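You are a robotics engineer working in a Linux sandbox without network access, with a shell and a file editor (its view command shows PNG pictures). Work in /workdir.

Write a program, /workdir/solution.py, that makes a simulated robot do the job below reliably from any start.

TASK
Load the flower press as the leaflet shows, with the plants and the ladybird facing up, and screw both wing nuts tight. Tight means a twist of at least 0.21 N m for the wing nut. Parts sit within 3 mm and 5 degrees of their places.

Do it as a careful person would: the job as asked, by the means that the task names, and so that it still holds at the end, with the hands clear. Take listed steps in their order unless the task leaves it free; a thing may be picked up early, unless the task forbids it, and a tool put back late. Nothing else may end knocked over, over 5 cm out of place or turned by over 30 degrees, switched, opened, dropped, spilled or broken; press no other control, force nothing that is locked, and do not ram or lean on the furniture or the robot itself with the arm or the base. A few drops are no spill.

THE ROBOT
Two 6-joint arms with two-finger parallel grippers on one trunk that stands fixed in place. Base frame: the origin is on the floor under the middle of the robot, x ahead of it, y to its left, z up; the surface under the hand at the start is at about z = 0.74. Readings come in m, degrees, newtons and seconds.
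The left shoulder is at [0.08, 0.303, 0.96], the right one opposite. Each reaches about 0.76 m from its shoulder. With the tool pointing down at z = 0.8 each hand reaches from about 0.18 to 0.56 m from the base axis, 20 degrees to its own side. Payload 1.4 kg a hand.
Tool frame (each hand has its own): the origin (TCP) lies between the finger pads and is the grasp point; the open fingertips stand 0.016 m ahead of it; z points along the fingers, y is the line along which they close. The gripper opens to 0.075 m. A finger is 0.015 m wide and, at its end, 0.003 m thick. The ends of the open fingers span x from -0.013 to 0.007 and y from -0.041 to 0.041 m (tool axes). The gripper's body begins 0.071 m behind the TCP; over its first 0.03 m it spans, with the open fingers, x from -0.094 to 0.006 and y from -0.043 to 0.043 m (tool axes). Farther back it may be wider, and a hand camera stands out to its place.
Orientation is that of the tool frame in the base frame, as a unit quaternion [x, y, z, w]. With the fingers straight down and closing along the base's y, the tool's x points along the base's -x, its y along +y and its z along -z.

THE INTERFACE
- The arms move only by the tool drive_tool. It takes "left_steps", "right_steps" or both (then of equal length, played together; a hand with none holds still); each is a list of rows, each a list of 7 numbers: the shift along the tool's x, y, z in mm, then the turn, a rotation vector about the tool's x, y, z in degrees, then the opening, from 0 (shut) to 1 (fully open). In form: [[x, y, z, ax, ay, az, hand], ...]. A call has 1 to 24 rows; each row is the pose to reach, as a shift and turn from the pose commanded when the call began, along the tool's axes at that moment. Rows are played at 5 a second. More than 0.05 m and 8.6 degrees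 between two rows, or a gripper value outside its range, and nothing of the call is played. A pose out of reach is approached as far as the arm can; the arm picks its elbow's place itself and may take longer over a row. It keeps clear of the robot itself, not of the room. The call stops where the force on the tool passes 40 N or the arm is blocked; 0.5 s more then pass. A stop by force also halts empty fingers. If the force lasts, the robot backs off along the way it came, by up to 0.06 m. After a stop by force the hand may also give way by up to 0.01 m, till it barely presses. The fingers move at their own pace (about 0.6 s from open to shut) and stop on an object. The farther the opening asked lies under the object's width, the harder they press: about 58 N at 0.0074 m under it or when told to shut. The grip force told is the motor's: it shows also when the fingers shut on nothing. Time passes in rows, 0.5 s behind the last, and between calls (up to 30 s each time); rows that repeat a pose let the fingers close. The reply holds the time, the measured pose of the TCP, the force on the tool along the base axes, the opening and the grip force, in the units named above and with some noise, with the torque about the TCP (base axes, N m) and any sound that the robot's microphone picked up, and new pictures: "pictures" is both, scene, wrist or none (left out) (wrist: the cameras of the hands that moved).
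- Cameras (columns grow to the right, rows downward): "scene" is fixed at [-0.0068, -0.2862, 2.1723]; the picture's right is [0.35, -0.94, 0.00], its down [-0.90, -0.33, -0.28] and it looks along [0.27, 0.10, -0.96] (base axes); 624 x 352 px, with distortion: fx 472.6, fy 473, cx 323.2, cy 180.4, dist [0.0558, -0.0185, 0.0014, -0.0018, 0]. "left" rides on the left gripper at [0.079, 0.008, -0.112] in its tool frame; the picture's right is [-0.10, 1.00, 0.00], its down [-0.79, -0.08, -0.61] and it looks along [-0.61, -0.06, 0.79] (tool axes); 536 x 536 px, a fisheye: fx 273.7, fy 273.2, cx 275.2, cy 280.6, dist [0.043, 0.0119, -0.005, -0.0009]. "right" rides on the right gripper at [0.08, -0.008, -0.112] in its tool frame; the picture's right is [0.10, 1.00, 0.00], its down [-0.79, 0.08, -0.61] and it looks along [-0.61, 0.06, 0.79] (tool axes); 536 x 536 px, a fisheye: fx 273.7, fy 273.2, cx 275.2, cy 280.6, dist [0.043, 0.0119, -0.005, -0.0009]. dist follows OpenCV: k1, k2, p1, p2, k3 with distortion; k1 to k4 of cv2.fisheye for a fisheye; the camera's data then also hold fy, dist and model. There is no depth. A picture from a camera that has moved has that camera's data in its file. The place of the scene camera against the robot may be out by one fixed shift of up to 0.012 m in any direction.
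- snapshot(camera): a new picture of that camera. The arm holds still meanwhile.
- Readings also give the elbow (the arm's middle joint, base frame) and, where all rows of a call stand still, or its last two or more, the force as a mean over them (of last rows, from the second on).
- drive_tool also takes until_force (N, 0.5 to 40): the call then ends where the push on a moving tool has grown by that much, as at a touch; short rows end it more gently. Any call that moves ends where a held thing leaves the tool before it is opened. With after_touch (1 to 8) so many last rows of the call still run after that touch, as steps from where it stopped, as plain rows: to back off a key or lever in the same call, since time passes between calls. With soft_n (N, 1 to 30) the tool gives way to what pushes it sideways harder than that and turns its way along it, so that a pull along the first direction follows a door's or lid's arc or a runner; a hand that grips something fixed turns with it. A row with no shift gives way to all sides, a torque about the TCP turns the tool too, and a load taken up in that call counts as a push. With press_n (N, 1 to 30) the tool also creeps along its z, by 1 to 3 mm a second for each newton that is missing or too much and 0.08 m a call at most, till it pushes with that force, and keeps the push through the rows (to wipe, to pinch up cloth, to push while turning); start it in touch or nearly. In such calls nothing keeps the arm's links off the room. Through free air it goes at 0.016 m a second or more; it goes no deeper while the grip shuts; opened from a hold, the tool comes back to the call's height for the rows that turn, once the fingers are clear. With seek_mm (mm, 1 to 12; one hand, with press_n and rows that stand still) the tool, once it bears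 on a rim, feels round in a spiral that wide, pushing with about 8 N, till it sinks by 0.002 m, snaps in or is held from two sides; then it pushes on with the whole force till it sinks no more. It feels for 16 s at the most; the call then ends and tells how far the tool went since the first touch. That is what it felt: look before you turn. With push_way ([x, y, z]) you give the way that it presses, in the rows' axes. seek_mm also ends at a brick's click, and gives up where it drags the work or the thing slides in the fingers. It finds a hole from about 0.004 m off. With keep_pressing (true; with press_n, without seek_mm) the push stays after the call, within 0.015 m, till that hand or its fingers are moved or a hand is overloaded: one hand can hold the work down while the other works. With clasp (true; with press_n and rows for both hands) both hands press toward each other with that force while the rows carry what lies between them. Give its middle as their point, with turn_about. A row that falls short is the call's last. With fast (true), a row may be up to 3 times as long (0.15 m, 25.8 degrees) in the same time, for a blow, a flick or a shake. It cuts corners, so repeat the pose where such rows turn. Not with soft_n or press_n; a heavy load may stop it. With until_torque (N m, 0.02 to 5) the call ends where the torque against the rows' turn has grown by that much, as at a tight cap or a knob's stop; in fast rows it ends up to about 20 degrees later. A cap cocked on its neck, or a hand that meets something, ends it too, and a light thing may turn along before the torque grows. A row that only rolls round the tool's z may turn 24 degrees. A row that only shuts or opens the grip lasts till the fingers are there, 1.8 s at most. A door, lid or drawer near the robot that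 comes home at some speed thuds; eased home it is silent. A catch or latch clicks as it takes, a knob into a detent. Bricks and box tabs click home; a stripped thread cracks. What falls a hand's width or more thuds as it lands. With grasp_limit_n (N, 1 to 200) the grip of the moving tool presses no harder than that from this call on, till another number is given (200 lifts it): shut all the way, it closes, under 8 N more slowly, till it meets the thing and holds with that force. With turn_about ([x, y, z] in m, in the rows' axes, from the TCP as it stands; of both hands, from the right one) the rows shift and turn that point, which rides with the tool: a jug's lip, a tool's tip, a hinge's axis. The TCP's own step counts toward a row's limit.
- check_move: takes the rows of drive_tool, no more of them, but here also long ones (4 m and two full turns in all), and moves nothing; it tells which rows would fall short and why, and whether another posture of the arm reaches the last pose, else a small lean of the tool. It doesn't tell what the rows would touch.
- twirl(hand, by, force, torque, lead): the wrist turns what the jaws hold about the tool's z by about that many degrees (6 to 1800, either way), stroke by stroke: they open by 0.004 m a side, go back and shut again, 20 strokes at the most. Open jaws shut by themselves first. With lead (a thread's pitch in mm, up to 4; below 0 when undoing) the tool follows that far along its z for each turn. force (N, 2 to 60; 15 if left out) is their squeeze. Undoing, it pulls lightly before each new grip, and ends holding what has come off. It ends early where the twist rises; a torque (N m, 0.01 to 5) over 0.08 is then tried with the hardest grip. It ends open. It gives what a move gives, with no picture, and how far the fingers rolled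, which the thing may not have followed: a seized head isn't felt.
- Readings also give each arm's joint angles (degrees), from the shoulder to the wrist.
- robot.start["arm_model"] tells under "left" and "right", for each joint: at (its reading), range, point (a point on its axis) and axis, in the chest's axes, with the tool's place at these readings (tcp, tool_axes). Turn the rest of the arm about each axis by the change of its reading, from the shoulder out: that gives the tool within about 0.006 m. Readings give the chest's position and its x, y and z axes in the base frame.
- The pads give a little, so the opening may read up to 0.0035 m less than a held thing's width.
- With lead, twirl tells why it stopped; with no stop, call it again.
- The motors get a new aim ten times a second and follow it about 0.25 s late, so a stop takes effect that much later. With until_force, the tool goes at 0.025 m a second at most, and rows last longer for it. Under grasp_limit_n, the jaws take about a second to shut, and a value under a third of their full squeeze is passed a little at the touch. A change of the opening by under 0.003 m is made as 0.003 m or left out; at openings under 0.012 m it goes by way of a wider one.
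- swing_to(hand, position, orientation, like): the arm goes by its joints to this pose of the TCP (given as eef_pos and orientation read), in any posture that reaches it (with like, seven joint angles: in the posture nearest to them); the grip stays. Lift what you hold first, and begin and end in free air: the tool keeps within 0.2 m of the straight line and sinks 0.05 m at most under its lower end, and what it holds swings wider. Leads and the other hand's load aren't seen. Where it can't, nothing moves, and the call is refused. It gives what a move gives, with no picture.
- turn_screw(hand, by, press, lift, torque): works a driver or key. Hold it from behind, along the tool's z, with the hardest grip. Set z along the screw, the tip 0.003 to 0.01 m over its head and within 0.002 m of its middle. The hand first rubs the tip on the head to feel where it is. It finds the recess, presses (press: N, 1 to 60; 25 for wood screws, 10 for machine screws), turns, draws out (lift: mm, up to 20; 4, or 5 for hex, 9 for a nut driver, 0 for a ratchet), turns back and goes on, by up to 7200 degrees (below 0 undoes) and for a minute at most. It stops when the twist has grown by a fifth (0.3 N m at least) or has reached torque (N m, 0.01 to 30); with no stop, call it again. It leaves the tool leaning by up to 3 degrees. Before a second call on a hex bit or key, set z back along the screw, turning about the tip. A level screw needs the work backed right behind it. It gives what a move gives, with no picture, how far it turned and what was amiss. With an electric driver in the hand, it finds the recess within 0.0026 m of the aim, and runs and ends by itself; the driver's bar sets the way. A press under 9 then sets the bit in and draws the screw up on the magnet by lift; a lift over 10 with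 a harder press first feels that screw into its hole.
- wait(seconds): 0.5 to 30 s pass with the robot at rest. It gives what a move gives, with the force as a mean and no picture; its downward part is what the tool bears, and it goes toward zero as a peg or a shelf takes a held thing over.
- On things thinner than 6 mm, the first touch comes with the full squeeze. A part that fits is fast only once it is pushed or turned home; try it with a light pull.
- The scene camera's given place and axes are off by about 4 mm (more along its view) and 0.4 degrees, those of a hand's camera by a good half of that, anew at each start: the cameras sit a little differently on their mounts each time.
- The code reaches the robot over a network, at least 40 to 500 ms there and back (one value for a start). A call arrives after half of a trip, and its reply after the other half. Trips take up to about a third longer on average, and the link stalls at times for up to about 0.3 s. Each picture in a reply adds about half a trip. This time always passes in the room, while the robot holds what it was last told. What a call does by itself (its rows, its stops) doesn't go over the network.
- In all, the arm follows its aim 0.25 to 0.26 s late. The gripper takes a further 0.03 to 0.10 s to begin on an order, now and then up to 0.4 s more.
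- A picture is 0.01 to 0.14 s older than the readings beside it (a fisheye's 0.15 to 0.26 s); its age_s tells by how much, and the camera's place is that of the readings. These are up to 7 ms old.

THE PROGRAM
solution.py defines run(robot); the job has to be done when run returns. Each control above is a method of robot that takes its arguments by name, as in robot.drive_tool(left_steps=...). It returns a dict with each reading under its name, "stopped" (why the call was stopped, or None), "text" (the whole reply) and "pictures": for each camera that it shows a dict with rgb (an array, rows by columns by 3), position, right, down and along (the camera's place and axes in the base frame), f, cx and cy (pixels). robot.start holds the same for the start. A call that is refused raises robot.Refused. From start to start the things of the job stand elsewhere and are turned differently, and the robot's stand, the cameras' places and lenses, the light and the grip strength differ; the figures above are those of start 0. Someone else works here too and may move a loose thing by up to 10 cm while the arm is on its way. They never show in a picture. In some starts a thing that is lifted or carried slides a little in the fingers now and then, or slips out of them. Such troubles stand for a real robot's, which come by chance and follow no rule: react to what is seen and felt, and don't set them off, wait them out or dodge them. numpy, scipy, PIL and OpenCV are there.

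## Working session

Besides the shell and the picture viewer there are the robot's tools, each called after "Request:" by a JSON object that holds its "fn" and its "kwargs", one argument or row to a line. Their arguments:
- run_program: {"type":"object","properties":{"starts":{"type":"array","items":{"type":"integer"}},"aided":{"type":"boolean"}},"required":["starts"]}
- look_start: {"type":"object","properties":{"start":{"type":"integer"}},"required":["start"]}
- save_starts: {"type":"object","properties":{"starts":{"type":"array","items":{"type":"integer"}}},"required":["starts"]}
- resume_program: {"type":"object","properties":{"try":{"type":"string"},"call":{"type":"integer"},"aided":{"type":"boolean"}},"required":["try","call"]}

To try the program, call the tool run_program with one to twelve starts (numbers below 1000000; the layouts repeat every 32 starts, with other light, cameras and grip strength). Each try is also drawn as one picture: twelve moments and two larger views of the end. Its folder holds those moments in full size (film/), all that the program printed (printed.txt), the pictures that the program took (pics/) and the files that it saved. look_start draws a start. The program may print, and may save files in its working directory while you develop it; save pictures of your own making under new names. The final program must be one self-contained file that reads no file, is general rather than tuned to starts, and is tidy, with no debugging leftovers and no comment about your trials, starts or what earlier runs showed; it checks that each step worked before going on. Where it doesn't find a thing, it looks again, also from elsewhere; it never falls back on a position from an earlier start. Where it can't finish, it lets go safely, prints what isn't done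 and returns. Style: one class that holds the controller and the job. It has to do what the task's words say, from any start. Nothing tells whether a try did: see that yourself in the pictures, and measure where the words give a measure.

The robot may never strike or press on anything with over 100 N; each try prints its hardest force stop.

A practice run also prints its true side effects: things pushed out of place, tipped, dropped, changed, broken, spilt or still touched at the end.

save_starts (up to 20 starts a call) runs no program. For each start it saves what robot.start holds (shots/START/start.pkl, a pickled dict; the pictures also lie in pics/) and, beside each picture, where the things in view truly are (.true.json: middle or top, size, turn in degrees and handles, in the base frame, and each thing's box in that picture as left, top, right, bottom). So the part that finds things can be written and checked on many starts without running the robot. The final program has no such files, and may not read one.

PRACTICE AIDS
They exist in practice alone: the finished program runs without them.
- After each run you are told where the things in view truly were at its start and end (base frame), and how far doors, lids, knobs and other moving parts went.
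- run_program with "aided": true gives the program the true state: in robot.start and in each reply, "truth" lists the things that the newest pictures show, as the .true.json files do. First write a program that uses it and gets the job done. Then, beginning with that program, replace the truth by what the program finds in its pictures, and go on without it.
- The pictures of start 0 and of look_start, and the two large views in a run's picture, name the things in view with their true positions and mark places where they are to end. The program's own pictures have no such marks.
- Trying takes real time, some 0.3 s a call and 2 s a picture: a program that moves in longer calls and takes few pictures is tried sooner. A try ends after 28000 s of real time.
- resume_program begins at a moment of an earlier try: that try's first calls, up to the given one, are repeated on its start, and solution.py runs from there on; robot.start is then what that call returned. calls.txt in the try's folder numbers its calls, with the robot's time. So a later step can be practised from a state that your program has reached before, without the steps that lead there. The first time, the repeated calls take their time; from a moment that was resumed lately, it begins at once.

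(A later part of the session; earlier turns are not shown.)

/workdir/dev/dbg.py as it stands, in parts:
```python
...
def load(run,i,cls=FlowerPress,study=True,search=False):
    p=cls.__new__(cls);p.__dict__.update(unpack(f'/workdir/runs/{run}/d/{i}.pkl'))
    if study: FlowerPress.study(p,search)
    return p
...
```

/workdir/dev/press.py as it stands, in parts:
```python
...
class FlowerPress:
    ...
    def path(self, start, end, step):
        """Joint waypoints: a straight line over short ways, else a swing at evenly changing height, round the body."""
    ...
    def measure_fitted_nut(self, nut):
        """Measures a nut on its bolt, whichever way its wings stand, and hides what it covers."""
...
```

Request:
{"fn": "run_program", "kwargs": {
  "starts": [172,256,257,258,260,261,263,266,267,269,270,271],
  "aided": true
}}

```text
start 172: the program ran to its end; ended at 1429 s after 601 calls; force stops 0; side effects: none; picture: runs/050_start172/film.png
truly, at the start (base frame, m): flower press base middle [0.397, -0.433, 0.762], turned -57.0 degrees; daisy blotter middle [0.528, -0.078, 0.753], turned -98.0 degrees; corrugated card middle [0.52, -0.459, 0.754], turned -85.0 degrees; fern blotter middle [0.609, -0.452, 0.753], turned -85.0 degrees; corrugated card middle [0.439, -0.066, 0.754], turned -98.0 degrees; ladybird board middle [0.617, -0.09, 0.756], turned -98.0 degrees; wing nut middle [0.42, -0.24, 0.747], turned 21.0 degrees; wing nut middle [0.496, -0.313, 0.747], turned 72.0 degrees; stubby screwdriver middle [0.333, 0.271, 0.792], turned 86.0 degrees; cross screw middle [0.333, 0.33, 0.752], turned 110.0 degrees; cross screw middle [0.333, 0.37, 0.752], turned 90.0 degrees; fittings stand middle [0.333, 0.379, 0.758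], turned -90.0 degrees; name plate middle [0.333, 0.475, 0.762], turned -90.0 degrees; dinosaur stand middle [0.464, 0.42, 0.748], turned -90.0 degrees; tail spike piece middle [0.432, 0.185, 0.768], turned 0.0 degrees; orange rib middle [0.478, 0.185, 0.793], turned 0.0 degrees
truly, at the end (base frame, m): flower press base middle [0.397, -0.431, 0.762], turned -61.0 degrees; daisy blotter middle [0.396, -0.431, 0.755], turned 120.0 degrees; corrugated card middle [0.396, -0.431, 0.759], turned -61.0 degrees; fern blotter middle [0.396, -0.431, 0.762], turned 120.0 degrees; corrugated card middle [0.396, -0.432, 0.766], turned 119.0 degrees; ladybird board middle [0.397, -0.431, 0.772], turned 120.0 degrees; wing nut middle [0.363, -0.372, 0.786], turned -2.0 degrees; wing nut middle [0.43, -0.49, 0.786], turned 85.0 degrees; stubby screwdriver middle [0.333, 0.271, 0.792], turned 86.0 degrees; cross screw middle [0.333, 0.33, 0.752], turned 110.0 degrees; cross screw middle [0.333, 0.37, 0.752], turned 90.0 degrees; fittings stand middle [0.333, 0.379, 0.758], turned -90.0 degrees; name plate middle [0.333, 0.475, 0.762], turned -90.0 degrees; dinosaur stand middle [0.464, 0.42, 0.748], turned -90.0 degrees; tail spike piece middle [0.432, 0.185, 0.768], turned 0.0 degrees; orange rib middle [0.478, 0.185, 0.793], turned 0.0 degrees
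The press is loaded; its wing nuts bore 0.28 and 0.27 N m.
5 601 107 2839 s

start 256: the program ran to its end; ended at 1585 s after 629 calls; force stops 0; side effects: none; picture: runs/050_start256/film.png
truly, at the start (base frame, m): flower press base middle [0.423, -0.284, 0.762], turned 166.0 degrees; daisy blotter middle [0.424, -0.038, 0.753], turned -100.0 degrees; corrugated card middle [0.411, -0.466, 0.754], turned -79.0 degrees; fern blotter middle [0.5, -0.449, 0.753], turned -79.0 degrees; corrugated card middle [0.335, -0.022, 0.754], turned -100.0 degrees; ladybird board middle [0.512, -0.054, 0.756], turned -100.0 degrees; wing nut middle [0.588, -0.135, 0.747], turned -91.0 degrees; wing nut middle [0.302, -0.557, 0.747], turned -14.0 degrees; stubby screwdriver middle [0.283, 0.271, 0.792], turned 86.0 degrees; cross screw middle [0.283, 0.33, 0.752], turned 110.0 degrees; cross screw middle [0.283, 0.37, 0.752], turned 90.0 degrees; fittings stand middle [0.283, 0.379, 0.758], turned -90.0 degrees; name plate middle [0.283, 0.475, 0.762], turned -90.0 degrees; dinosaur stand middle [0.414, 0.42, 0.748], turned -90.0 degrees; orange rib middle [0.428, 0.185, 0.793], turned 0.0 degrees; tail spike piece middle [0.382, 0.185, 0.768], turned 0.0 degrees
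truly, at the end (base frame, m): flower press base middle [0.453, -0.291, 0.762], turned 162.0 degrees; daisy blotter middle [0.453, -0.29, 0.755], turned 162.0 degrees; corrugated card middle [0.453, -0.291, 0.759], turned -18.0 degrees; fern blotter middle [0.453, -0.291, 0.762], turned 162.0 degrees; corrugated card middle [0.453, -0.291, 0.766], turned 162.0 degrees; ladybird board middle [0.452, -0.291, 0.772], turned 162.0 degrees; wing nut middle [0.518, -0.312, 0.786], turned 156.0 degrees; wing nut middle [0.388, -0.27, 0.786], turned 32.0 degrees; stubby screwdriver middle [0.283, 0.271, 0.792], turned 86.0 degrees; cross screw middle [0.283, 0.33, 0.752], turned 110.0 degrees; cross screw middle [0.283, 0.37, 0.752], turned 90.0 degrees; fittings stand middle [0.283, 0.379, 0.758], turned -90.0 degrees; name plate middle [0.283, 0.475, 0.762], turned -90.0 degrees; dinosaur stand middle [0.414, 0.42, 0.748], turned -90.0 degrees; orange rib middle [0.428, 0.185, 0.793], turned 0.0 degrees; tail spike piece middle [0.382, 0.185, 0.768], turned 0.0 degrees
The press is loaded; its wing nuts bore 0.27 and 0.29 N m.
5 629 132 3473 s

start 257: the program ran to its end; ended at 1375 s after 529 calls; force stops 0; side effects: none; picture: runs/050_start257/film.png
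truly, at the start (base frame, m): flower press base middle [0.491, -0.281, 0.762], turned 7.0 degrees; daisy blotter middle [0.457, -0.022, 0.753], turned -82.0 degrees; corrugated card middle [0.394, -0.513, 0.754], turned -94.0 degrees; fern blotter middle [0.484, -0.519, 0.753], turned -94.0 degrees; corrugated card middle [0.367, -0.034, 0.754], turned -82.0 degrees; ladybird board middle [0.546, -0.009, 0.756], turned -82.0 degrees; wing nut middle [0.285, -0.207, 0.747], turned 81.0 degrees; wing nut middle [0.301, -0.582, 0.747], turned -177.0 degrees; stubby screwdriver middle [0.233, 0.271, 0.792], turned 86.0 degrees; cross screw middle [0.233, 0.33, 0.752], turned 110.0 degrees; cross screw middle [0.233, 0.37, 0.752], turned 90.0 degrees; fittings stand middle [0.233, 0.379, 0.758], turned -90.0 degrees; dinosaur stand middle [0.364, 0.42, 0.748], turned -90.0 degrees; orange rib middle [0.378, 0.185, 0.793], turned 0.0 degrees; name plate middle [0.233, 0.475, 0.762], turned -90.0 degrees; dinosaur backbone middle [0.493, 0.407, 0.792], turned -90.0 degrees
truly, at the end (base frame, m): flower press base middle [0.482, -0.283, 0.762], turned 10.0 degrees; daisy blotter middle [0.483, -0.282, 0.755], turned -171.0 degrees; corrugated card middle [0.483, -0.283, 0.759], turned 9.0 degrees; fern blotter middle [0.483, -0.283, 0.762], turned -171.0 degrees; corrugated card middle [0.483, -0.283, 0.766], turned -171.0 degrees; ladybird board middle [0.483, -0.282, 0.772], turned -171.0 degrees; wing nut middle [0.415, -0.294, 0.786], turned 168.0 degrees; wing nut middle [0.55, -0.271, 0.786], turned 164.0 degrees; stubby screwdriver middle [0.233, 0.271, 0.792], turned 86.0 degrees; cross screw middle [0.233, 0.33, 0.752], turned 110.0 degrees; cross screw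 middle [0.233, 0.37, 0.752], turned 90.0 degrees; fittings stand middle [0.233, 0.379, 0.758], turned -90.0 degrees; dinosaur stand middle [0.364, 0.42, 0.748], turned -90.0 degrees; orange rib middle [0.378, 0.185, 0.793], turned 0.0 degrees; name plate middle [0.233, 0.475, 0.762], turned -90.0 degrees; dinosaur backbone middle [0.493, 0.407, 0.792], turned -90.0 degrees
The press is loaded; its wing nuts bore 0.27 and 0.30 N m.
5 529 103 2853 s

start 258: the program ran to its end; ended at 1278 s after 520 calls; force stops 0; side effects: none; picture: runs/050_start258/film.png
truly, at the start (base frame, m): flower press base middle [0.5, -0.248, 0.762], turned -87.0 degrees; daisy blotter middle [0.52, -0.045, 0.753], turned -106.0 degrees; corrugated card middle [0.537, -0.483, 0.754], turned -92.0 degrees; fern blotter middle [0.626, -0.485, 0.753], turned -92.0 degrees; corrugated card middle [0.433, -0.02, 0.754], turned -106.0 degrees; ladybird board middle [0.606, -0.07, 0.756], turned -106.0 degrees; wing nut middle [0.441, -0.483, 0.747], turned -164.0 degrees; wing nut middle [0.603, -0.313, 0.747], turned -94.0 degrees; stubby screwdriver middle [0.333, 0.271, 0.792], turned 86.0 degrees; cross screw middle [0.333, 0.33, 0.752], turned 110.0 degrees; cross screw middle [0.333, 0.37, 0.752], turned 90.0 degrees; fittings stand middle [0.333, 0.379, 0.758], turned -90.0 degrees; name plate middle [0.333, 0.475, 0.762], turned -90.0 degrees; dinosaur stand middle [0.464, 0.42, 0.748], turned -90.0 degrees; tail spike piece middle [0.432, 0.185, 0.768], turned 0.0 degrees; orange rib middle [0.478, 0.185, 0.793], turned 0.0 degrees
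truly, at the end (base frame, m): flower press base middle [0.494, -0.257, 0.762], turned -92.0 degrees; daisy blotter middle [0.493, -0.256, 0.755], turned -92.0 degrees; corrugated card middle [0.495, -0.258, 0.759], turned -92.0 degrees; fern blotter middle [0.494, -0.257, 0.762], turned -92.0 degrees; corrugated card middle [0.493, -0.257, 0.766], turned -91.0 degrees; ladybird board middle [0.493, -0.257, 0.772], turned -92.0 degrees; wing nut middle [0.492, -0.325, 0.786], turned 153.0 degrees; wing nut middle [0.496, -0.189, 0.786], turned 179.0 degrees; stubby screwdriver middle [0.333, 0.271, 0.792], turned 86.0 degrees; cross screw middle [0.333, 0.33, 0.752], turned 110.0 degrees; cross screw middle [0.333, 0.37, 0.752], turned 90.0 degrees; fittings stand middle [0.333, 0.379, 0.758], turned -90.0 degrees; name plate middle [0.333, 0.475, 0.762], turned -90.0 degrees; dinosaur stand middle [0.464, 0.42, 0.748], turned -90.0 degrees; tail spike piece middle [0.432, 0.185, 0.768], turned 0.0 degrees; orange rib middle [0.478, 0.185, 0.793], turned 0.0 degrees
The press is loaded; its wing nuts bore 0.29 and 0.28 N m.
5 520 91 2637 s

start 260: the program ran to its end; ended at 1270 s after 468 calls; force stops 0; side effects: none; picture: runs/050_start260/film.png
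truly, at the start (base frame, m): flower press base middle [0.327, -0.314, 0.762], turned 72.0 degrees; daisy blotter middle [0.406, -0.033, 0.753], turned -73.0 degrees; corrugated card middle [0.406, -0.516, 0.754], turned -83.0 degrees; fern blotter middle [0.496, -0.505, 0.753], turned -83.0 degrees; corrugated card middle [0.32, -0.059, 0.754], turned -73.0 degrees; ladybird board middle [0.492, -0.007, 0.756], turned -73.0 degrees; wing nut middle [0.534, -0.22, 0.747], turned 94.0 degrees; wing nut middle [0.507, -0.347, 0.747], turned 172.0 degrees; stubby screwdriver middle [0.233, 0.271, 0.792], turned 86.0 degrees; cross screw middle [0.233, 0.33, 0.752], turned 110.0 degrees; cross screw middle [0.233, 0.37, 0.752], turned 90.0 degrees; fittings stand middle [0.233, 0.379, 0.758], turned -90.0 degrees; dinosaur stand middle [0.364, 0.42, 0.748], turned -90.0 degrees; orange rib middle [0.378, 0.185, 0.793], turned 0.0 degrees; name plate middle [0.233, 0.475, 0.762], turned -90.0 degrees; dinosaur backbone middle [0.493, 0.406, 0.792], turned -90.0 degrees
truly, at the end (base frame, m): flower press base middle [0.328, -0.314, 0.762], turned 77.0 degrees; daisy blotter middle [0.329, -0.314, 0.755], turned -103.0 degrees; corrugated card middle [0.329, -0.314, 0.759], turned -103.0 degrees; fern blotter middle [0.328, -0.314, 0.762], turned -103.0 degrees; corrugated card middle [0.329, -0.314, 0.766], turned -103.0 degrees; ladybird board middle [0.328, -0.314, 0.772], turned -103.0 degrees; wing nut middle [0.313, -0.38, 0.786], turned 127.0 degrees; wing nut middle [0.344, -0.248, 0.786], turned -178.0 degrees; stubby screwdriver middle [0.233, 0.271, 0.792], turned 86.0 degrees; cross screw middle [0.233, 0.33, 0.752], turned 110.0 degrees; cross screw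 middle [0.233, 0.37, 0.752], turned 90.0 degrees; fittings stand middle [0.233, 0.379, 0.758], turned -90.0 degrees; dinosaur stand middle [0.364, 0.42, 0.748], turned -90.0 degrees; orange rib middle [0.378, 0.185, 0.793], turned 0.0 degrees; name plate middle [0.233, 0.475, 0.762], turned -90.0 degrees; dinosaur backbone middle [0.493, 0.406, 0.792], turned -90.0 degrees
The press is loaded; its wing nuts bore 0.27 and 0.28 N m.
5 468 85 2776 s

start 261: the program ran to its end; ended at 1161 s after 512 calls; force stops 0; side effects: none; picture: runs/050_start261/film.png
truly, at the start (base frame, m): flower press base middle [0.511, -0.285, 0.762], turned -132.0 degrees; daisy blotter middle [0.497, -0.066, 0.753], turned -79.0 degrees; corrugated card middle [0.519, -0.529, 0.754], turned -60.0 degrees; fern blotter middle [0.597, -0.484, 0.753], turned -60.0 degrees; corrugated card middle [0.409, -0.084, 0.754], turned -79.0 degrees; ladybird board middle [0.585, -0.049, 0.756], turned -79.0 degrees; wing nut middle [0.373, -0.35, 0.747], turned -8.0 degrees; wing nut middle [0.413, -0.529, 0.747], turned 87.0 degrees; stubby screwdriver middle [0.333, 0.271, 0.792], turned 86.0 degrees; cross screw middle [0.333, 0.33, 0.752], turned 110.0 degrees; cross screw middle [0.333, 0.37, 0.752], turned 90.0 degrees; fittings stand middle [0.333, 0.379, 0.758], turned -90.0 degrees; name plate middle [0.333, 0.475, 0.762], turned -90.0 degrees; dinosaur stand middle [0.464, 0.42, 0.748], turned -90.0 degrees; tail spike piece middle [0.432, 0.185, 0.768], turned 0.0 degrees; orange rib middle [0.478, 0.185, 0.793], turned 0.0 degrees
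truly, at the end (base frame, m): flower press base middle [0.504, -0.285, 0.762], turned -135.0 degrees; daisy blotter middle [0.505, -0.284, 0.755], turned -135.0 degrees; corrugated card middle [0.505, -0.285, 0.759], turned 45.0 degrees; fern blotter middle [0.504, -0.285, 0.762], turned 45.0 degrees; corrugated card middle [0.505, -0.285, 0.766], turned 45.0 degrees; ladybird board middle [0.505, -0.285, 0.772], turned -135.0 degrees; wing nut middle [0.456, -0.333, 0.786], turned 153.0 degrees; wing nut middle [0.552, -0.237, 0.786], turned 154.0 degrees; stubby screwdriver middle [0.333, 0.271, 0.792], turned 86.0 degrees; cross screw middle [0.333, 0.33, 0.752], turned 110.0 degrees; cross screw middle [0.333, 0.37, 0.752], turned 90.0 degrees; fittings stand middle [0.333, 0.379, 0.758], turned -90.0 degrees; name plate middle [0.333, 0.475, 0.762], turned -90.0 degrees; dinosaur stand middle [0.464, 0.42, 0.748], turned -90.0 degrees; tail spike piece middle [0.432, 0.185, 0.768], turned 0.0 degrees; orange rib middle [0.478, 0.185, 0.793], turned 0.0 degrees
The press is loaded; its wing nuts bore 0.29 and 0.28 N m.
5 512 96 2528 s

start 263: the program ran to its end; ended at 1303 s after 571 calls; force stops 0; side effects: none; picture: runs/050_start263/film.png
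truly, at the start (base frame, m): flower press base middle [0.549, -0.205, 0.762], turned -154.0 degrees; daisy blotter middle [0.459, -0.044, 0.753], turned -90.0 degrees; corrugated card middle [0.509, -0.402, 0.754], turned -101.0 degrees; fern blotter middle [0.598, -0.42, 0.753], turned -101.0 degrees; corrugated card middle [0.369, -0.044, 0.754], turned -90.0 degrees; ladybird board middle [0.549, -0.044, 0.756], turned -90.0 degrees; wing nut middle [0.368, -0.286, 0.747], turned -150.0 degrees; wing nut middle [0.429, -0.387, 0.747], turned -75.0 degrees; stubby screwdriver middle [0.333, 0.271, 0.792], turned 86.0 degrees; cross screw middle [0.333, 0.37, 0.752], turned 90.0 degrees; cross screw middle [0.333, 0.33, 0.752], turned 110.0 degrees; fittings stand middle [0.333, 0.379, 0.758], turned -90.0 degrees; name plate middle [0.333, 0.475, 0.762], turned -90.0 degrees; dinosaur stand middle [0.464, 0.42, 0.748], turned -90.0 degrees; tail spike piece middle [0.432, 0.185, 0.768], turned 0.0 degrees; orange rib middle [0.478, 0.185, 0.793], turned 0.0 degrees
truly, at the end (base frame, m): flower press base middle [0.537, -0.213, 0.762], turned -154.0 degrees; daisy blotter middle [0.538, -0.212, 0.755], turned -154.0 degrees; corrugated card middle [0.538, -0.212, 0.759], turned 26.0 degrees; fern blotter middle [0.538, -0.212, 0.762], turned -154.0 degrees; corrugated card middle [0.538, -0.213, 0.766], turned -154.0 degrees; ladybird board middle [0.538, -0.213, 0.772], turned -154.0 degrees; wing nut middle [0.476, -0.242, 0.786], turned -4.0 degrees; wing nut middle [0.599, -0.183, 0.786], turned 94.0 degrees; stubby screwdriver middle [0.333, 0.271, 0.792], turned 86.0 degrees; cross screw middle [0.333, 0.37, 0.752], turned 90.0 degrees; cross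 screw middle [0.333, 0.33, 0.752], turned 110.0 degrees; fittings stand middle [0.333, 0.379, 0.758], turned -90.0 degrees; name plate middle [0.333, 0.475, 0.762], turned -90.0 degrees; dinosaur stand middle [0.464, 0.42, 0.748], turned -90.0 degrees; tail spike piece middle [0.432, 0.185, 0.768], turned 0.0 degrees; orange rib middle [0.478, 0.185, 0.793], turned 0.0 degrees
The press is loaded; its wing nuts bore 0.29 and 0.28 N m.
5 571 98 2957 s

start 266: the program ran to its end; ended at 1071 s after 478 calls; force stops 0; side effects: none; picture: runs/050_start266/film.png
truly, at the start (base frame, m): flower press base middle [0.391, -0.373, 0.762], turned 89.0 degrees; daisy blotter middle [0.52, -0.059, 0.753], turned -73.0 degrees; corrugated card middle [0.515, -0.439, 0.754], turned -102.0 degrees; fern blotter middle [0.603, -0.458, 0.753], turned -102.0 degrees; corrugated card middle [0.433, -0.085, 0.754], turned -73.0 degrees; ladybird board middle [0.606, -0.034, 0.756], turned -73.0 degrees; wing nut middle [0.525, -0.23, 0.747], turned 141.0 degrees; wing nut middle [0.579, -0.272, 0.747], turned -179.0 degrees; stubby screwdriver middle [0.333, 0.271, 0.792], turned 86.0 degrees; cross screw middle [0.333, 0.33, 0.752], turned 110.0 degrees; cross screw middle [0.333, 0.37, 0.752], turned 90.0 degrees; fittings stand middle [0.333, 0.379, 0.758], turned -90.0 degrees; name plate middle [0.333, 0.475, 0.762], turned -90.0 degrees; dinosaur stand middle [0.464, 0.42, 0.748], turned -90.0 degrees; tail spike piece middle [0.432, 0.185, 0.768], turned 0.0 degrees; orange rib middle [0.478, 0.185, 0.793], turned 0.0 degrees
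truly, at the end (base frame, m): flower press base middle [0.38, -0.368, 0.762], turned 88.0 degrees; daisy blotter middle [0.38, -0.368, 0.755], turned -92.0 degrees; corrugated card middle [0.38, -0.369, 0.759], turned -91.0 degrees; fern blotter middle [0.38, -0.368, 0.762], turned -91.0 degrees; corrugated card middle [0.38, -0.368, 0.766], turned -91.0 degrees; ladybird board middle [0.38, -0.368, 0.772], turned -92.0 degrees; wing nut middle [0.377, -0.436, 0.786], turned 84.0 degrees; wing nut middle [0.382, -0.3, 0.786], turned -12.0 degrees; stubby screwdriver middle [0.333, 0.271, 0.792], turned 86.0 degrees; cross screw middle [0.333, 0.33, 0.752], turned 110.0 degrees; cross screw middle [0.333, 0.37, 0.752], turned 90.0 degrees; fittings stand middle [0.333, 0.379, 0.758], turned -90.0 degrees; name plate middle [0.333, 0.475, 0.762], turned -90.0 degrees; dinosaur stand middle [0.464, 0.42, 0.748], turned -90.0 degrees; tail spike piece middle [0.432, 0.185, 0.768], turned 0.0 degrees; orange rib middle [0.478, 0.185, 0.793], turned 0.0 degrees
The press is loaded; its wing nuts bore 0.28 and 0.27 N m.
5 478 88 2358 s

start 267: the program ran to its end; ended at 1245 s after 475 calls; force stops 0; side effects: none; picture: runs/050_start267/film.png
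truly, at the start (base frame, m): flower press base middle [0.526, -0.331, 0.762], turned -88.0 degrees; daisy blotter middle [0.436, -0.11, 0.753], turned -60.0 degrees; corrugated card middle [0.393, -0.552, 0.754], turned -67.0 degrees; fern blotter middle [0.475, -0.516, 0.753], turned -67.0 degrees; corrugated card middle [0.358, -0.155, 0.754], turned -60.0 degrees; ladybird board middle [0.514, -0.065, 0.756], turned -60.0 degrees; wing nut middle [0.335, -0.318, 0.747], turned 147.0 degrees; wing nut middle [0.418, -0.345, 0.747], turned -178.0 degrees; tail spike piece middle [0.382, 0.135, 0.768], turned 0.0 degrees; orange rib middle [0.428, 0.135, 0.793], turned 0.0 degrees; stubby screwdriver middle [0.283, 0.221, 0.792], turned 86.0 degrees; drying rest middle [0.436, -0.11, 0.746], turned -60.0 degrees; slotted stand middle [0.428, 0.135, 0.747], turned -90.0 degrees; short leg frame middle [0.474, 0.135, 0.786], turned 0.0 degrees; cross screw middle [0.283, 0.28, 0.752], turned 110.0 degrees; fittings stand middle [0.283, 0.329, 0.758], turned -90.0 degrees
truly, at the end (base frame, m): flower press base middle [0.523, -0.334, 0.762], turned -91.0 degrees; daisy blotter middle [0.524, -0.335, 0.755], turned -91.0 degrees; corrugated card middle [0.523, -0.335, 0.759], turned -91.0 degrees; fern blotter middle [0.523, -0.335, 0.762], turned -91.0 degrees; corrugated card middle [0.523, -0.335, 0.766], turned -91.0 degrees; ladybird board middle [0.522, -0.334, 0.772], turned -92.0 degrees; wing nut middle [0.521, -0.402, 0.786], turned 41.0 degrees; wing nut middle [0.525, -0.266, 0.786], turned -17.0 degrees; name plate middle [0.283, 0.425, 0.762], turned -90.0 degrees; stubby screwdriver middle [0.283, 0.221, 0.792], turned 86.0 degrees; cross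 screw middle [0.283, 0.32, 0.752], turned 90.0 degrees; cross screw middle [0.283, 0.28, 0.752], turned 110.0 degrees; fittings stand middle [0.283, 0.329, 0.758], turned -90.0 degrees; dinosaur stand middle [0.414, 0.37, 0.748], turned -90.0 degrees; drying rest middle [0.434, -0.534, 0.746], turned -67.0 degrees; dinosaur backbone middle [0.543, 0.356, 0.792], turned -90.0 degrees
The press is loaded; its wing nuts bore 0.28 and 0.30 N m.
5 475 86 2670 s

start 269: the program ran to its end; ended at 1254 s after 469 calls; force stops 0; side effects: none; picture: runs/050_start269/film.png
truly, at the start (base frame, m): flower press base middle [0.417, -0.328, 0.762], turned -99.0 degrees; daisy blotter middle [0.455, -0.076, 0.753], turned -85.0 degrees; corrugated card middle [0.427, -0.532, 0.754], turned -100.0 degrees; fern blotter middle [0.515, -0.548, 0.753], turned -100.0 degrees; corrugated card middle [0.366, -0.084, 0.754], turned -85.0 degrees; ladybird board middle [0.545, -0.067, 0.756], turned -85.0 degrees; wing nut middle [0.586, -0.466, 0.747], turned -81.0 degrees; wing nut middle [0.345, -0.342, 0.747], turned -61.0 degrees; tail spike piece middle [0.382, 0.135, 0.768], turned 0.0 degrees; orange rib middle [0.428, 0.135, 0.793], turned 0.0 degrees; drying rest middle [0.455, -0.076, 0.746], turned -85.0 degrees; stubby screwdriver middle [0.283, 0.221, 0.792], turned 86.0 degrees; slotted stand middle [0.428, 0.135, 0.747], turned -90.0 degrees; short leg frame middle [0.474, 0.135, 0.786], turned 0.0 degrees; drying rest middle [0.471, -0.54, 0.746], turned -100.0 degrees; cross screw middle [0.283, 0.28, 0.752], turned 110.0 degrees
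truly, at the end (base frame, m): flower press base middle [0.399, -0.329, 0.762], turned -100.0 degrees; daisy blotter middle [0.399, -0.33, 0.755], turned -100.0 degrees; corrugated card middle [0.399, -0.329, 0.759], turned -100.0 degrees; fern blotter middle [0.399, -0.329, 0.762], turned -100.0 degrees; corrugated card middle [0.398, -0.329, 0.766], turned -100.0 degrees; ladybird board middle [0.398, -0.329, 0.772], turned -100.0 degrees; wing nut middle [0.387, -0.396, 0.786], turned -36.0 degrees; wing nut middle [0.411, -0.262, 0.786], turned 168.0 degrees; name plate middle [0.283, 0.425, 0.762], turned -90.0 degrees; stubby screwdriver middle [0.283, 0.221, 0.792], turned 86.0 degrees; cross screw middle [0.283, 0.32, 0.752], turned 90.0 degrees; cross screw middle [0.283, 0.28, 0.752], turned 110.0 degrees; fittings stand middle [0.283, 0.329, 0.758], turned -90.0 degrees; dinosaur stand middle [0.414, 0.37, 0.748], turned -90.0 degrees; dinosaur backbone middle [0.543, 0.356, 0.792], turned -90.0 degrees; dinosaur head middle [0.281, 0.571, 0.751], turned -78.0 degrees
The press is loaded; its wing nuts bore 0.29 and 0.27 N m.
5 469 89 2589 s

start 270: the program ran to its end; ended at 1143 s after 481 calls; force stops 0; side effects: none; picture: runs/050_start270/film.png
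truly, at the start (base frame, m): flower press base middle [0.47, -0.27, 0.762], turned -120.0 degrees; daisy blotter middle [0.524, -0.042, 0.753], turned -66.0 degrees; corrugated card middle [0.458, -0.466, 0.754], turned -110.0 degrees; fern blotter middle [0.542, -0.497, 0.753], turned -110.0 degrees; corrugated card middle [0.442, -0.079, 0.754], turned -66.0 degrees; ladybird board middle [0.606, -0.005, 0.756], turned -66.0 degrees; wing nut middle [0.397, -0.613, 0.747], turned -91.0 degrees; wing nut middle [0.356, -0.528, 0.747], turned -135.0 degrees; stubby screwdriver middle [0.333, 0.271, 0.792], turned 86.0 degrees; cross screw middle [0.333, 0.33, 0.752], turned 110.0 degrees; cross screw middle [0.333, 0.37, 0.752], turned 90.0 degrees; fittings stand middle [0.333, 0.379, 0.758], turned -90.0 degrees; name plate middle [0.333, 0.475, 0.762], turned -90.0 degrees; dinosaur stand middle [0.464, 0.42, 0.748], turned -90.0 degrees; tail spike piece middle [0.432, 0.185, 0.768], turned 0.0 degrees; orange rib middle [0.478, 0.185, 0.793], turned 0.0 degrees
truly, at the end (base frame, m): flower press base middle [0.445, -0.262, 0.762], turned -121.0 degrees; daisy blotter middle [0.446, -0.262, 0.755], turned 59.0 degrees; corrugated card middle [0.445, -0.263, 0.759], turned 59.0 degrees; fern blotter middle [0.446, -0.263, 0.762], turned 59.0 degrees; corrugated card middle [0.445, -0.262, 0.766], turned 59.0 degrees; ladybird board middle [0.446, -0.262, 0.772], turned 59.0 degrees; wing nut middle [0.481, -0.204, 0.786], turned 170.0 degrees; wing nut middle [0.41, -0.321, 0.786], turned 147.0 degrees; stubby screwdriver middle [0.333, 0.271, 0.792], turned 86.0 degrees; cross screw middle [0.333, 0.33, 0.752], turned 110.0 degrees; cross screw middle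 [0.333, 0.37, 0.752], turned 90.0 degrees; fittings stand middle [0.333, 0.379, 0.758], turned -90.0 degrees; name plate middle [0.333, 0.475, 0.762], turned -90.0 degrees; dinosaur stand middle [0.464, 0.42, 0.748], turned -90.0 degrees; tail spike piece middle [0.432, 0.185, 0.768], turned 0.0 degrees; orange rib middle [0.478, 0.185, 0.793], turned 0.0 degrees
The press is loaded; its wing nuts bore 0.26 and 0.26 N m.
5 481 90 2416 s

start 271: the program ran to its end; ended at 1209 s after 525 calls; force stops 0; side effects: none; picture: runs/050_start271/film.png
truly, at the start (base frame, m): flower press base middle [0.502, -0.293, 0.762], turned -164.0 degrees; daisy blotter middle [0.46, -0.041, 0.753], turned -68.0 degrees; corrugated card middle [0.431, -0.494, 0.754], turned -87.0 degrees; fern blotter middle [0.521, -0.489, 0.753], turned -87.0 degrees; corrugated card middle [0.377, -0.076, 0.754], turned -68.0 degrees; ladybird board middle [0.543, -0.007, 0.756], turned -68.0 degrees; wing nut middle [0.332, -0.512, 0.747], turned 0.0 degrees; wing nut middle [0.617, -0.352, 0.747], turned 76.0 degrees; drying rest middle [0.46, -0.041, 0.746], turned -68.0 degrees; drying rest middle [0.476, -0.492, 0.746], turned -87.0 degrees; tail spike piece middle [0.382, 0.185, 0.768], turned 0.0 degrees; orange rib middle [0.428, 0.185, 0.793], turned 0.0 degrees; stubby screwdriver middle [0.283, 0.271, 0.792], turned 86.0 degrees; slotted stand middle [0.428, 0.185, 0.747], turned -90.0 degrees; short leg frame middle [0.474, 0.185, 0.786], turned 0.0 degrees; fittings stand middle [0.283, 0.379, 0.758], turned -90.0 degrees
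truly, at the end (base frame, m): flower press base middle [0.512, -0.292, 0.762], turned -166.0 degrees; daisy blotter middle [0.511, -0.293, 0.755], turned 14.0 degrees; corrugated card middle [0.511, -0.293, 0.759], turned 14.0 degrees; fern blotter middle [0.512, -0.293, 0.762], turned 14.0 degrees; corrugated card middle [0.511, -0.292, 0.766], turned 14.0 degrees; ladybird board middle [0.511, -0.292, 0.772], turned 14.0 degrees; wing nut middle [0.578, -0.276, 0.786], turned 169.0 degrees; wing nut middle [0.446, -0.308, 0.786], turned -160.0 degrees; stubby screwdriver middle [0.283, 0.271, 0.792], turned 86.0 degrees; cross screw middle [0.283, 0.37, 0.752], turned 90.0 degrees; fittings stand middle [0.283, 0.379, 0.758], turned -90.0 degrees; name plate middle [0.283, 0.475, 0.762], turned -90.0 degrees; dinosaur stand middle [0.414, 0.42, 0.748], turned -90.0 degrees; orange rib middle [0.428, 0.185, 0.793], turned 0.0 degrees; tail spike piece middle [0.382, 0.185, 0.768], turned 0.0 degrees; drying rest middle [0.475, -0.492, 0.746], turned -87.0 degrees
The press is loaded; its wing nuts bore 0.28 and 0.30 N m.
5 525 89 2691 s
```

```bash
cd /workdir; grep -A9 LOSE runs/050_start257/log.txt | cut -c1-110; for d in runs/050_*; do echo "${d#runs/050_start} lose $(grep -c LOSE $d/log.txt) ret $(grep -c '> return_to_nut' $d/log.txt) retF $(grep -c '< return_to_nut.*False' $d/log.txt) baseF $(grep -c 'base:F' $d/log.txt) caughtF $(grep -c '< has_caught.*False' $d/log.txt) pickF $(grep -c '< pick_nut.*False' $d/log.txt) picks $(grep -c '< pick_nut' $d/log.txt) sheets $(grep -c '< pick_sheet' $d/log.txt) thrF $(grep -c '< thread_sheet.*False' $d/log.txt) tight $(grep -c '> tighten' $d/log.txt) heard $(grep -c heard $d/log.txt) mv $(grep -c '> move_press' $d/log.txt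)"; done; python dev/u7.py 050 | sed 's/ c [0-9]* pic.*//' | grep -v END | cut -c1-120
```

```text
   LOSE
< run_down 229 False
PIC 53 c 231 t575 base:T(0.97,3) nut:T(0.71,64) B 487 -281 -173 TRUE dxy [-0.51  0.29] foot -3 top 15 yaw 8.0 
> pick_nut 231 (420.9 -289.1 795.2 | h12.3 tilt 177.2 roll -1.9)  False
PIC 54 c 233 t582 base:T(0.97,2) B 488 -281 -173 TRUE dxy [-0.51  0.29] foot -3 top 15 yaw 8.0 tilt 0 b7.0
< pick_nut 233 False
> pick_nut 233 (300.1 -593.3 746.7 | h-178.4 tilt 90.3 roll 4.7)  True
PIC 55 c 235 t589 base:N nut:T(0.84,91) B 488 -281 -173 TRUE dxy [-0.51  0.29] foot -3 top 15 yaw 8.0 tilt 0 b
   low lean -30 miss 0.3 1.0 3.8 
< pick_nut 242 True
172 lose 0 ret 2 retF 0 baseF 2 caughtF 0 pickF 2 picks 5 sheets 7 thrF 2 tight 4 heard 0 mv 1
256 lose 1 ret 2 retF 0 baseF 8 caughtF 3 pickF 2 picks 7 sheets 5 thrF 0 tight 2 heard 0 mv 0
257 lose 1 ret 2 retF 0 baseF 1 caughtF 0 pickF 3 picks 7 sheets 5 thrF 0 tight 2 heard 0 mv 0
258 lose 1 ret 1 retF 0 baseF 1 caughtF 0 pickF 1 picks 5 sheets 5 thrF 0 tight 2 heard 0 mv 0
260 lose 0 ret 0 retF 0 baseF 1 caughtF 0 pickF 0 picks 5 sheets 5 thrF 0 tight 2 heard 0 mv 2
261 lose 0 ret 0 retF 0 baseF 3 caughtF 0 pickF 0 picks 4 sheets 5 thrF 0 tight 2 heard 0 mv 0
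263 lose 0 ret 0 retF 0 baseF 2 caughtF 1 pickF 1 picks 6 sheets 5 thrF 0 tight 2 heard 0 mv 2
266 lose 0 ret 0 retF 0 baseF 0 caughtF 0 pickF 0 picks 5 sheets 5 thrF 0 tight 2 heard 0 mv 0
267 lose 0 ret 1 retF 0 baseF 3 caughtF 0 pickF 1 picks 5 sheets 5 thrF 0 tight 3 heard 0 mv 0
269 lose 0 ret 0 retF 0 baseF 0 caughtF 0 pickF 1 picks 5 sheets 5 thrF 0 tight 2 heard 0 mv 0
270 lose 0 ret 0 retF 0 baseF 3 caughtF 0 pickF 0 picks 4 sheets 5 thrF 0 tight 4 heard 0 mv 0
271 lose 0 ret 0 retF 0 baseF 2 caughtF 0 pickF 2 picks 7 sheets 5 thrF 0 tight 2 heard 0 mv 0
172 24 26 27 30 27 17 | F 30 turn -15 press 1 nut -11 shift 3 
172 27 31 32 34 34 33 26 18 | F 24 turn -21 press -4 nut -11 shift 1 
267 24 27 29 30 33 34 35 34 35 31 12 | F 27 turn -30 press -1 nut -17 shift 1 
270 21 29 32 33 24 5 | F 26 turn -16 press 0 nut -6 shift 3 
270 26 32 32 31 30 33 25 1 | F 25 turn -22 press 0 nut -12 shift 2 
```

```bash
cd /workdir && for s in 256 257 258; do echo == $s; awk '/LOSE/{f=1} f{print} f&&/> run_down/{exit}' runs/050_start$s/log.txt | grep -v "low lean\|twist\|turn_nut\|GAUGE" | sed 's/TRUE.*//' | cut -c1-95 | grep -v "^PIC.*n-b" | head -32; done
```

```text
== 256
   LOSE
< run_down 238 False
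PIC 55 c 240 t582 base:T(0.87,2) B 423 -283 -14 
> pick_nut 240 (301.3 -549.7 746.7 | h-14.1 tilt 87.0 roll -2.1)  True
PIC 56 c 243 t592 base:N nut:T(0.91,83) B 423 -283 -14 
< pick_nut 255 True
PIC 57 c 258 t624 base:T(0.76,14) nut:T(0.91,84) B 422 -282 -13 
PIC 58 c 265 t637 base:F(0.68,-1) nut:T(0.98,88) B 422 -282 -13 
< put_nut_down 265 None
> pick_nut 265 (402.8 -156.3 740.1 | h30.8 tilt 0.6 roll 0.6) 
PIC 59 c 267 t643 base:T(0.94,3) nut:T(1.00,81) B 422 -282 -13 
< pick_nut 278 True
> start_nut 278 nut
< seat_nut 287 False
< seat_nut 303 True
   GAP 67 5.7 hand -8.5 14.5 s-16 
   GAP 68 11.1 hand -8.5 14.4 s-15 
< has_caught 310 False
< seat_nut 327 True
   GAP 72 11.9 hand -5.1 8.8 s-16 
   GAP 73 16.2 hand -5.0 8.7 s-15 
< has_caught 334 False
< seat_nut 343 False
< seat_nut 355 False
< seat_nut 363 False
< seat_nut 375 True
   GAP 87 12.1 hand -5.1 9.0 s-16 
   GAP 88 16.4 hand -5.1 8.9 s-16 
< has_caught 382 False
< start_nut 387 False
> put_away 387
PIC 92 c 396 t966 base:T(0.91,2) nut:T(0.99,79) B 457 -288 -14 
== 257
   LOSE
< run_down 229 False
PIC 53 c 231 t575 base:T(0.97,3) nut:T(0.71,64) B 487 -281 -173 
> pick_nut 231 (420.9 -289.1 795.2 | h12.3 tilt 177.2 roll -1.9)  False
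PIC 54 c 233 t582 base:T(0.97,2) B 488 -281 -173 
< pick_nut 233 False
> pick_nut 233 (300.1 -593.3 746.7 | h-178.4 tilt 90.3 roll 4.7)  True
PIC 55 c 235 t589 base:N nut:T(0.84,91) B 488 -281 -173 
< pick_nut 242 True
PIC 56 c 244 t611 base:T(0.96,16) nut:F(0.48,75) B 488 -282 -174 
PIC 57 c 250 t623 base:T(0.97,7) nut:T(0.90,81) nut:T(0.77,78) B 487 -282 -174 
< put_nut_down 250 None
> return_to_nut 250 nut
PIC 58 c 255 t638 base:T(0.98,5) nut:T(0.88,63) B 487 -283 -174 
< return_to_nut 260 True
> run_down 260 nut
== 258
   LOSE
< run_down 242 False
PIC 50 c 244 t562 base:T(0.96,1) nut:T(0.95,78) B 498 -250 -89 
> return_to_nut 244 nut
PIC 51 c 248 t570 base:T(0.98,1) nut:T(0.97,77) B 498 -250 -89 
< return_to_nut 254 True
> run_down 254 nut
```

```bash
cd /workdir && cat > /tmp/t2.py <<'EOF'
import sys,time;sys.path.insert(0,'/workdir/dev')
from dbg import *
for r,L in (('050_start256',(55,59,60,92)),('050_start257',(53,54,57)),('050_start258',(50,)),('049_start172',(54,)),('050_start266',(38,39,40,41))):
    for i in L:
        p=load(r,i,FlowerPress,True,True);out=[];t=time.time()
        for side in (-1,1):
            n=SimpleNamespace(kind='nut',side=side,height=-.004);p.measure_fitted_nut(n)
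            out.append('%s %.2f %.2f'%(n.seen,n.fit.match,n.fit.score) if hasattr(n,'fit') else '-')
        print(r,i,out,'%.2fs'%(time.time()-t))
EOF
python /tmp/t2.py
```

```text
050_start256 55 ['False 0.00 0.17', 'True 0.76 0.75'] 0.08s
050_start256 59 ['None 0.00 0.18', 'None 0.00 0.00'] 0.08s
050_start256 60 ['False 0.00 0.22', 'True 0.73 0.96'] 0.08s
050_start256 92 ['False 0.11 0.32', 'True 0.80 0.97'] 0.09s
050_start257 53 ['False 0.06 0.34', 'True 0.69 0.89'] 0.08s
050_start257 54 ['False 0.02 0.47', 'True 0.67 0.93'] 0.09s
050_start257 57 ['False 0.00 0.28', 'True 0.81 1.00'] 0.08s
050_start258 50 ['True 0.76 0.96', 'False 0.00 0.21'] 0.08s
049_start172 54 ['True 0.75 0.99', 'False 0.00 0.17'] 0.08s
050_start266 38 ['False 0.00 0.22', 'False 0.01 0.18'] 0.08s
050_start266 39 ['False 0.00 0.46', 'False 0.01 0.17'] 0.07s
050_start266 40 ['False 0.00 0.20', 'False 0.02 0.27'] 0.07s
050_start266 41 ['-', '-'] 0.00s
```

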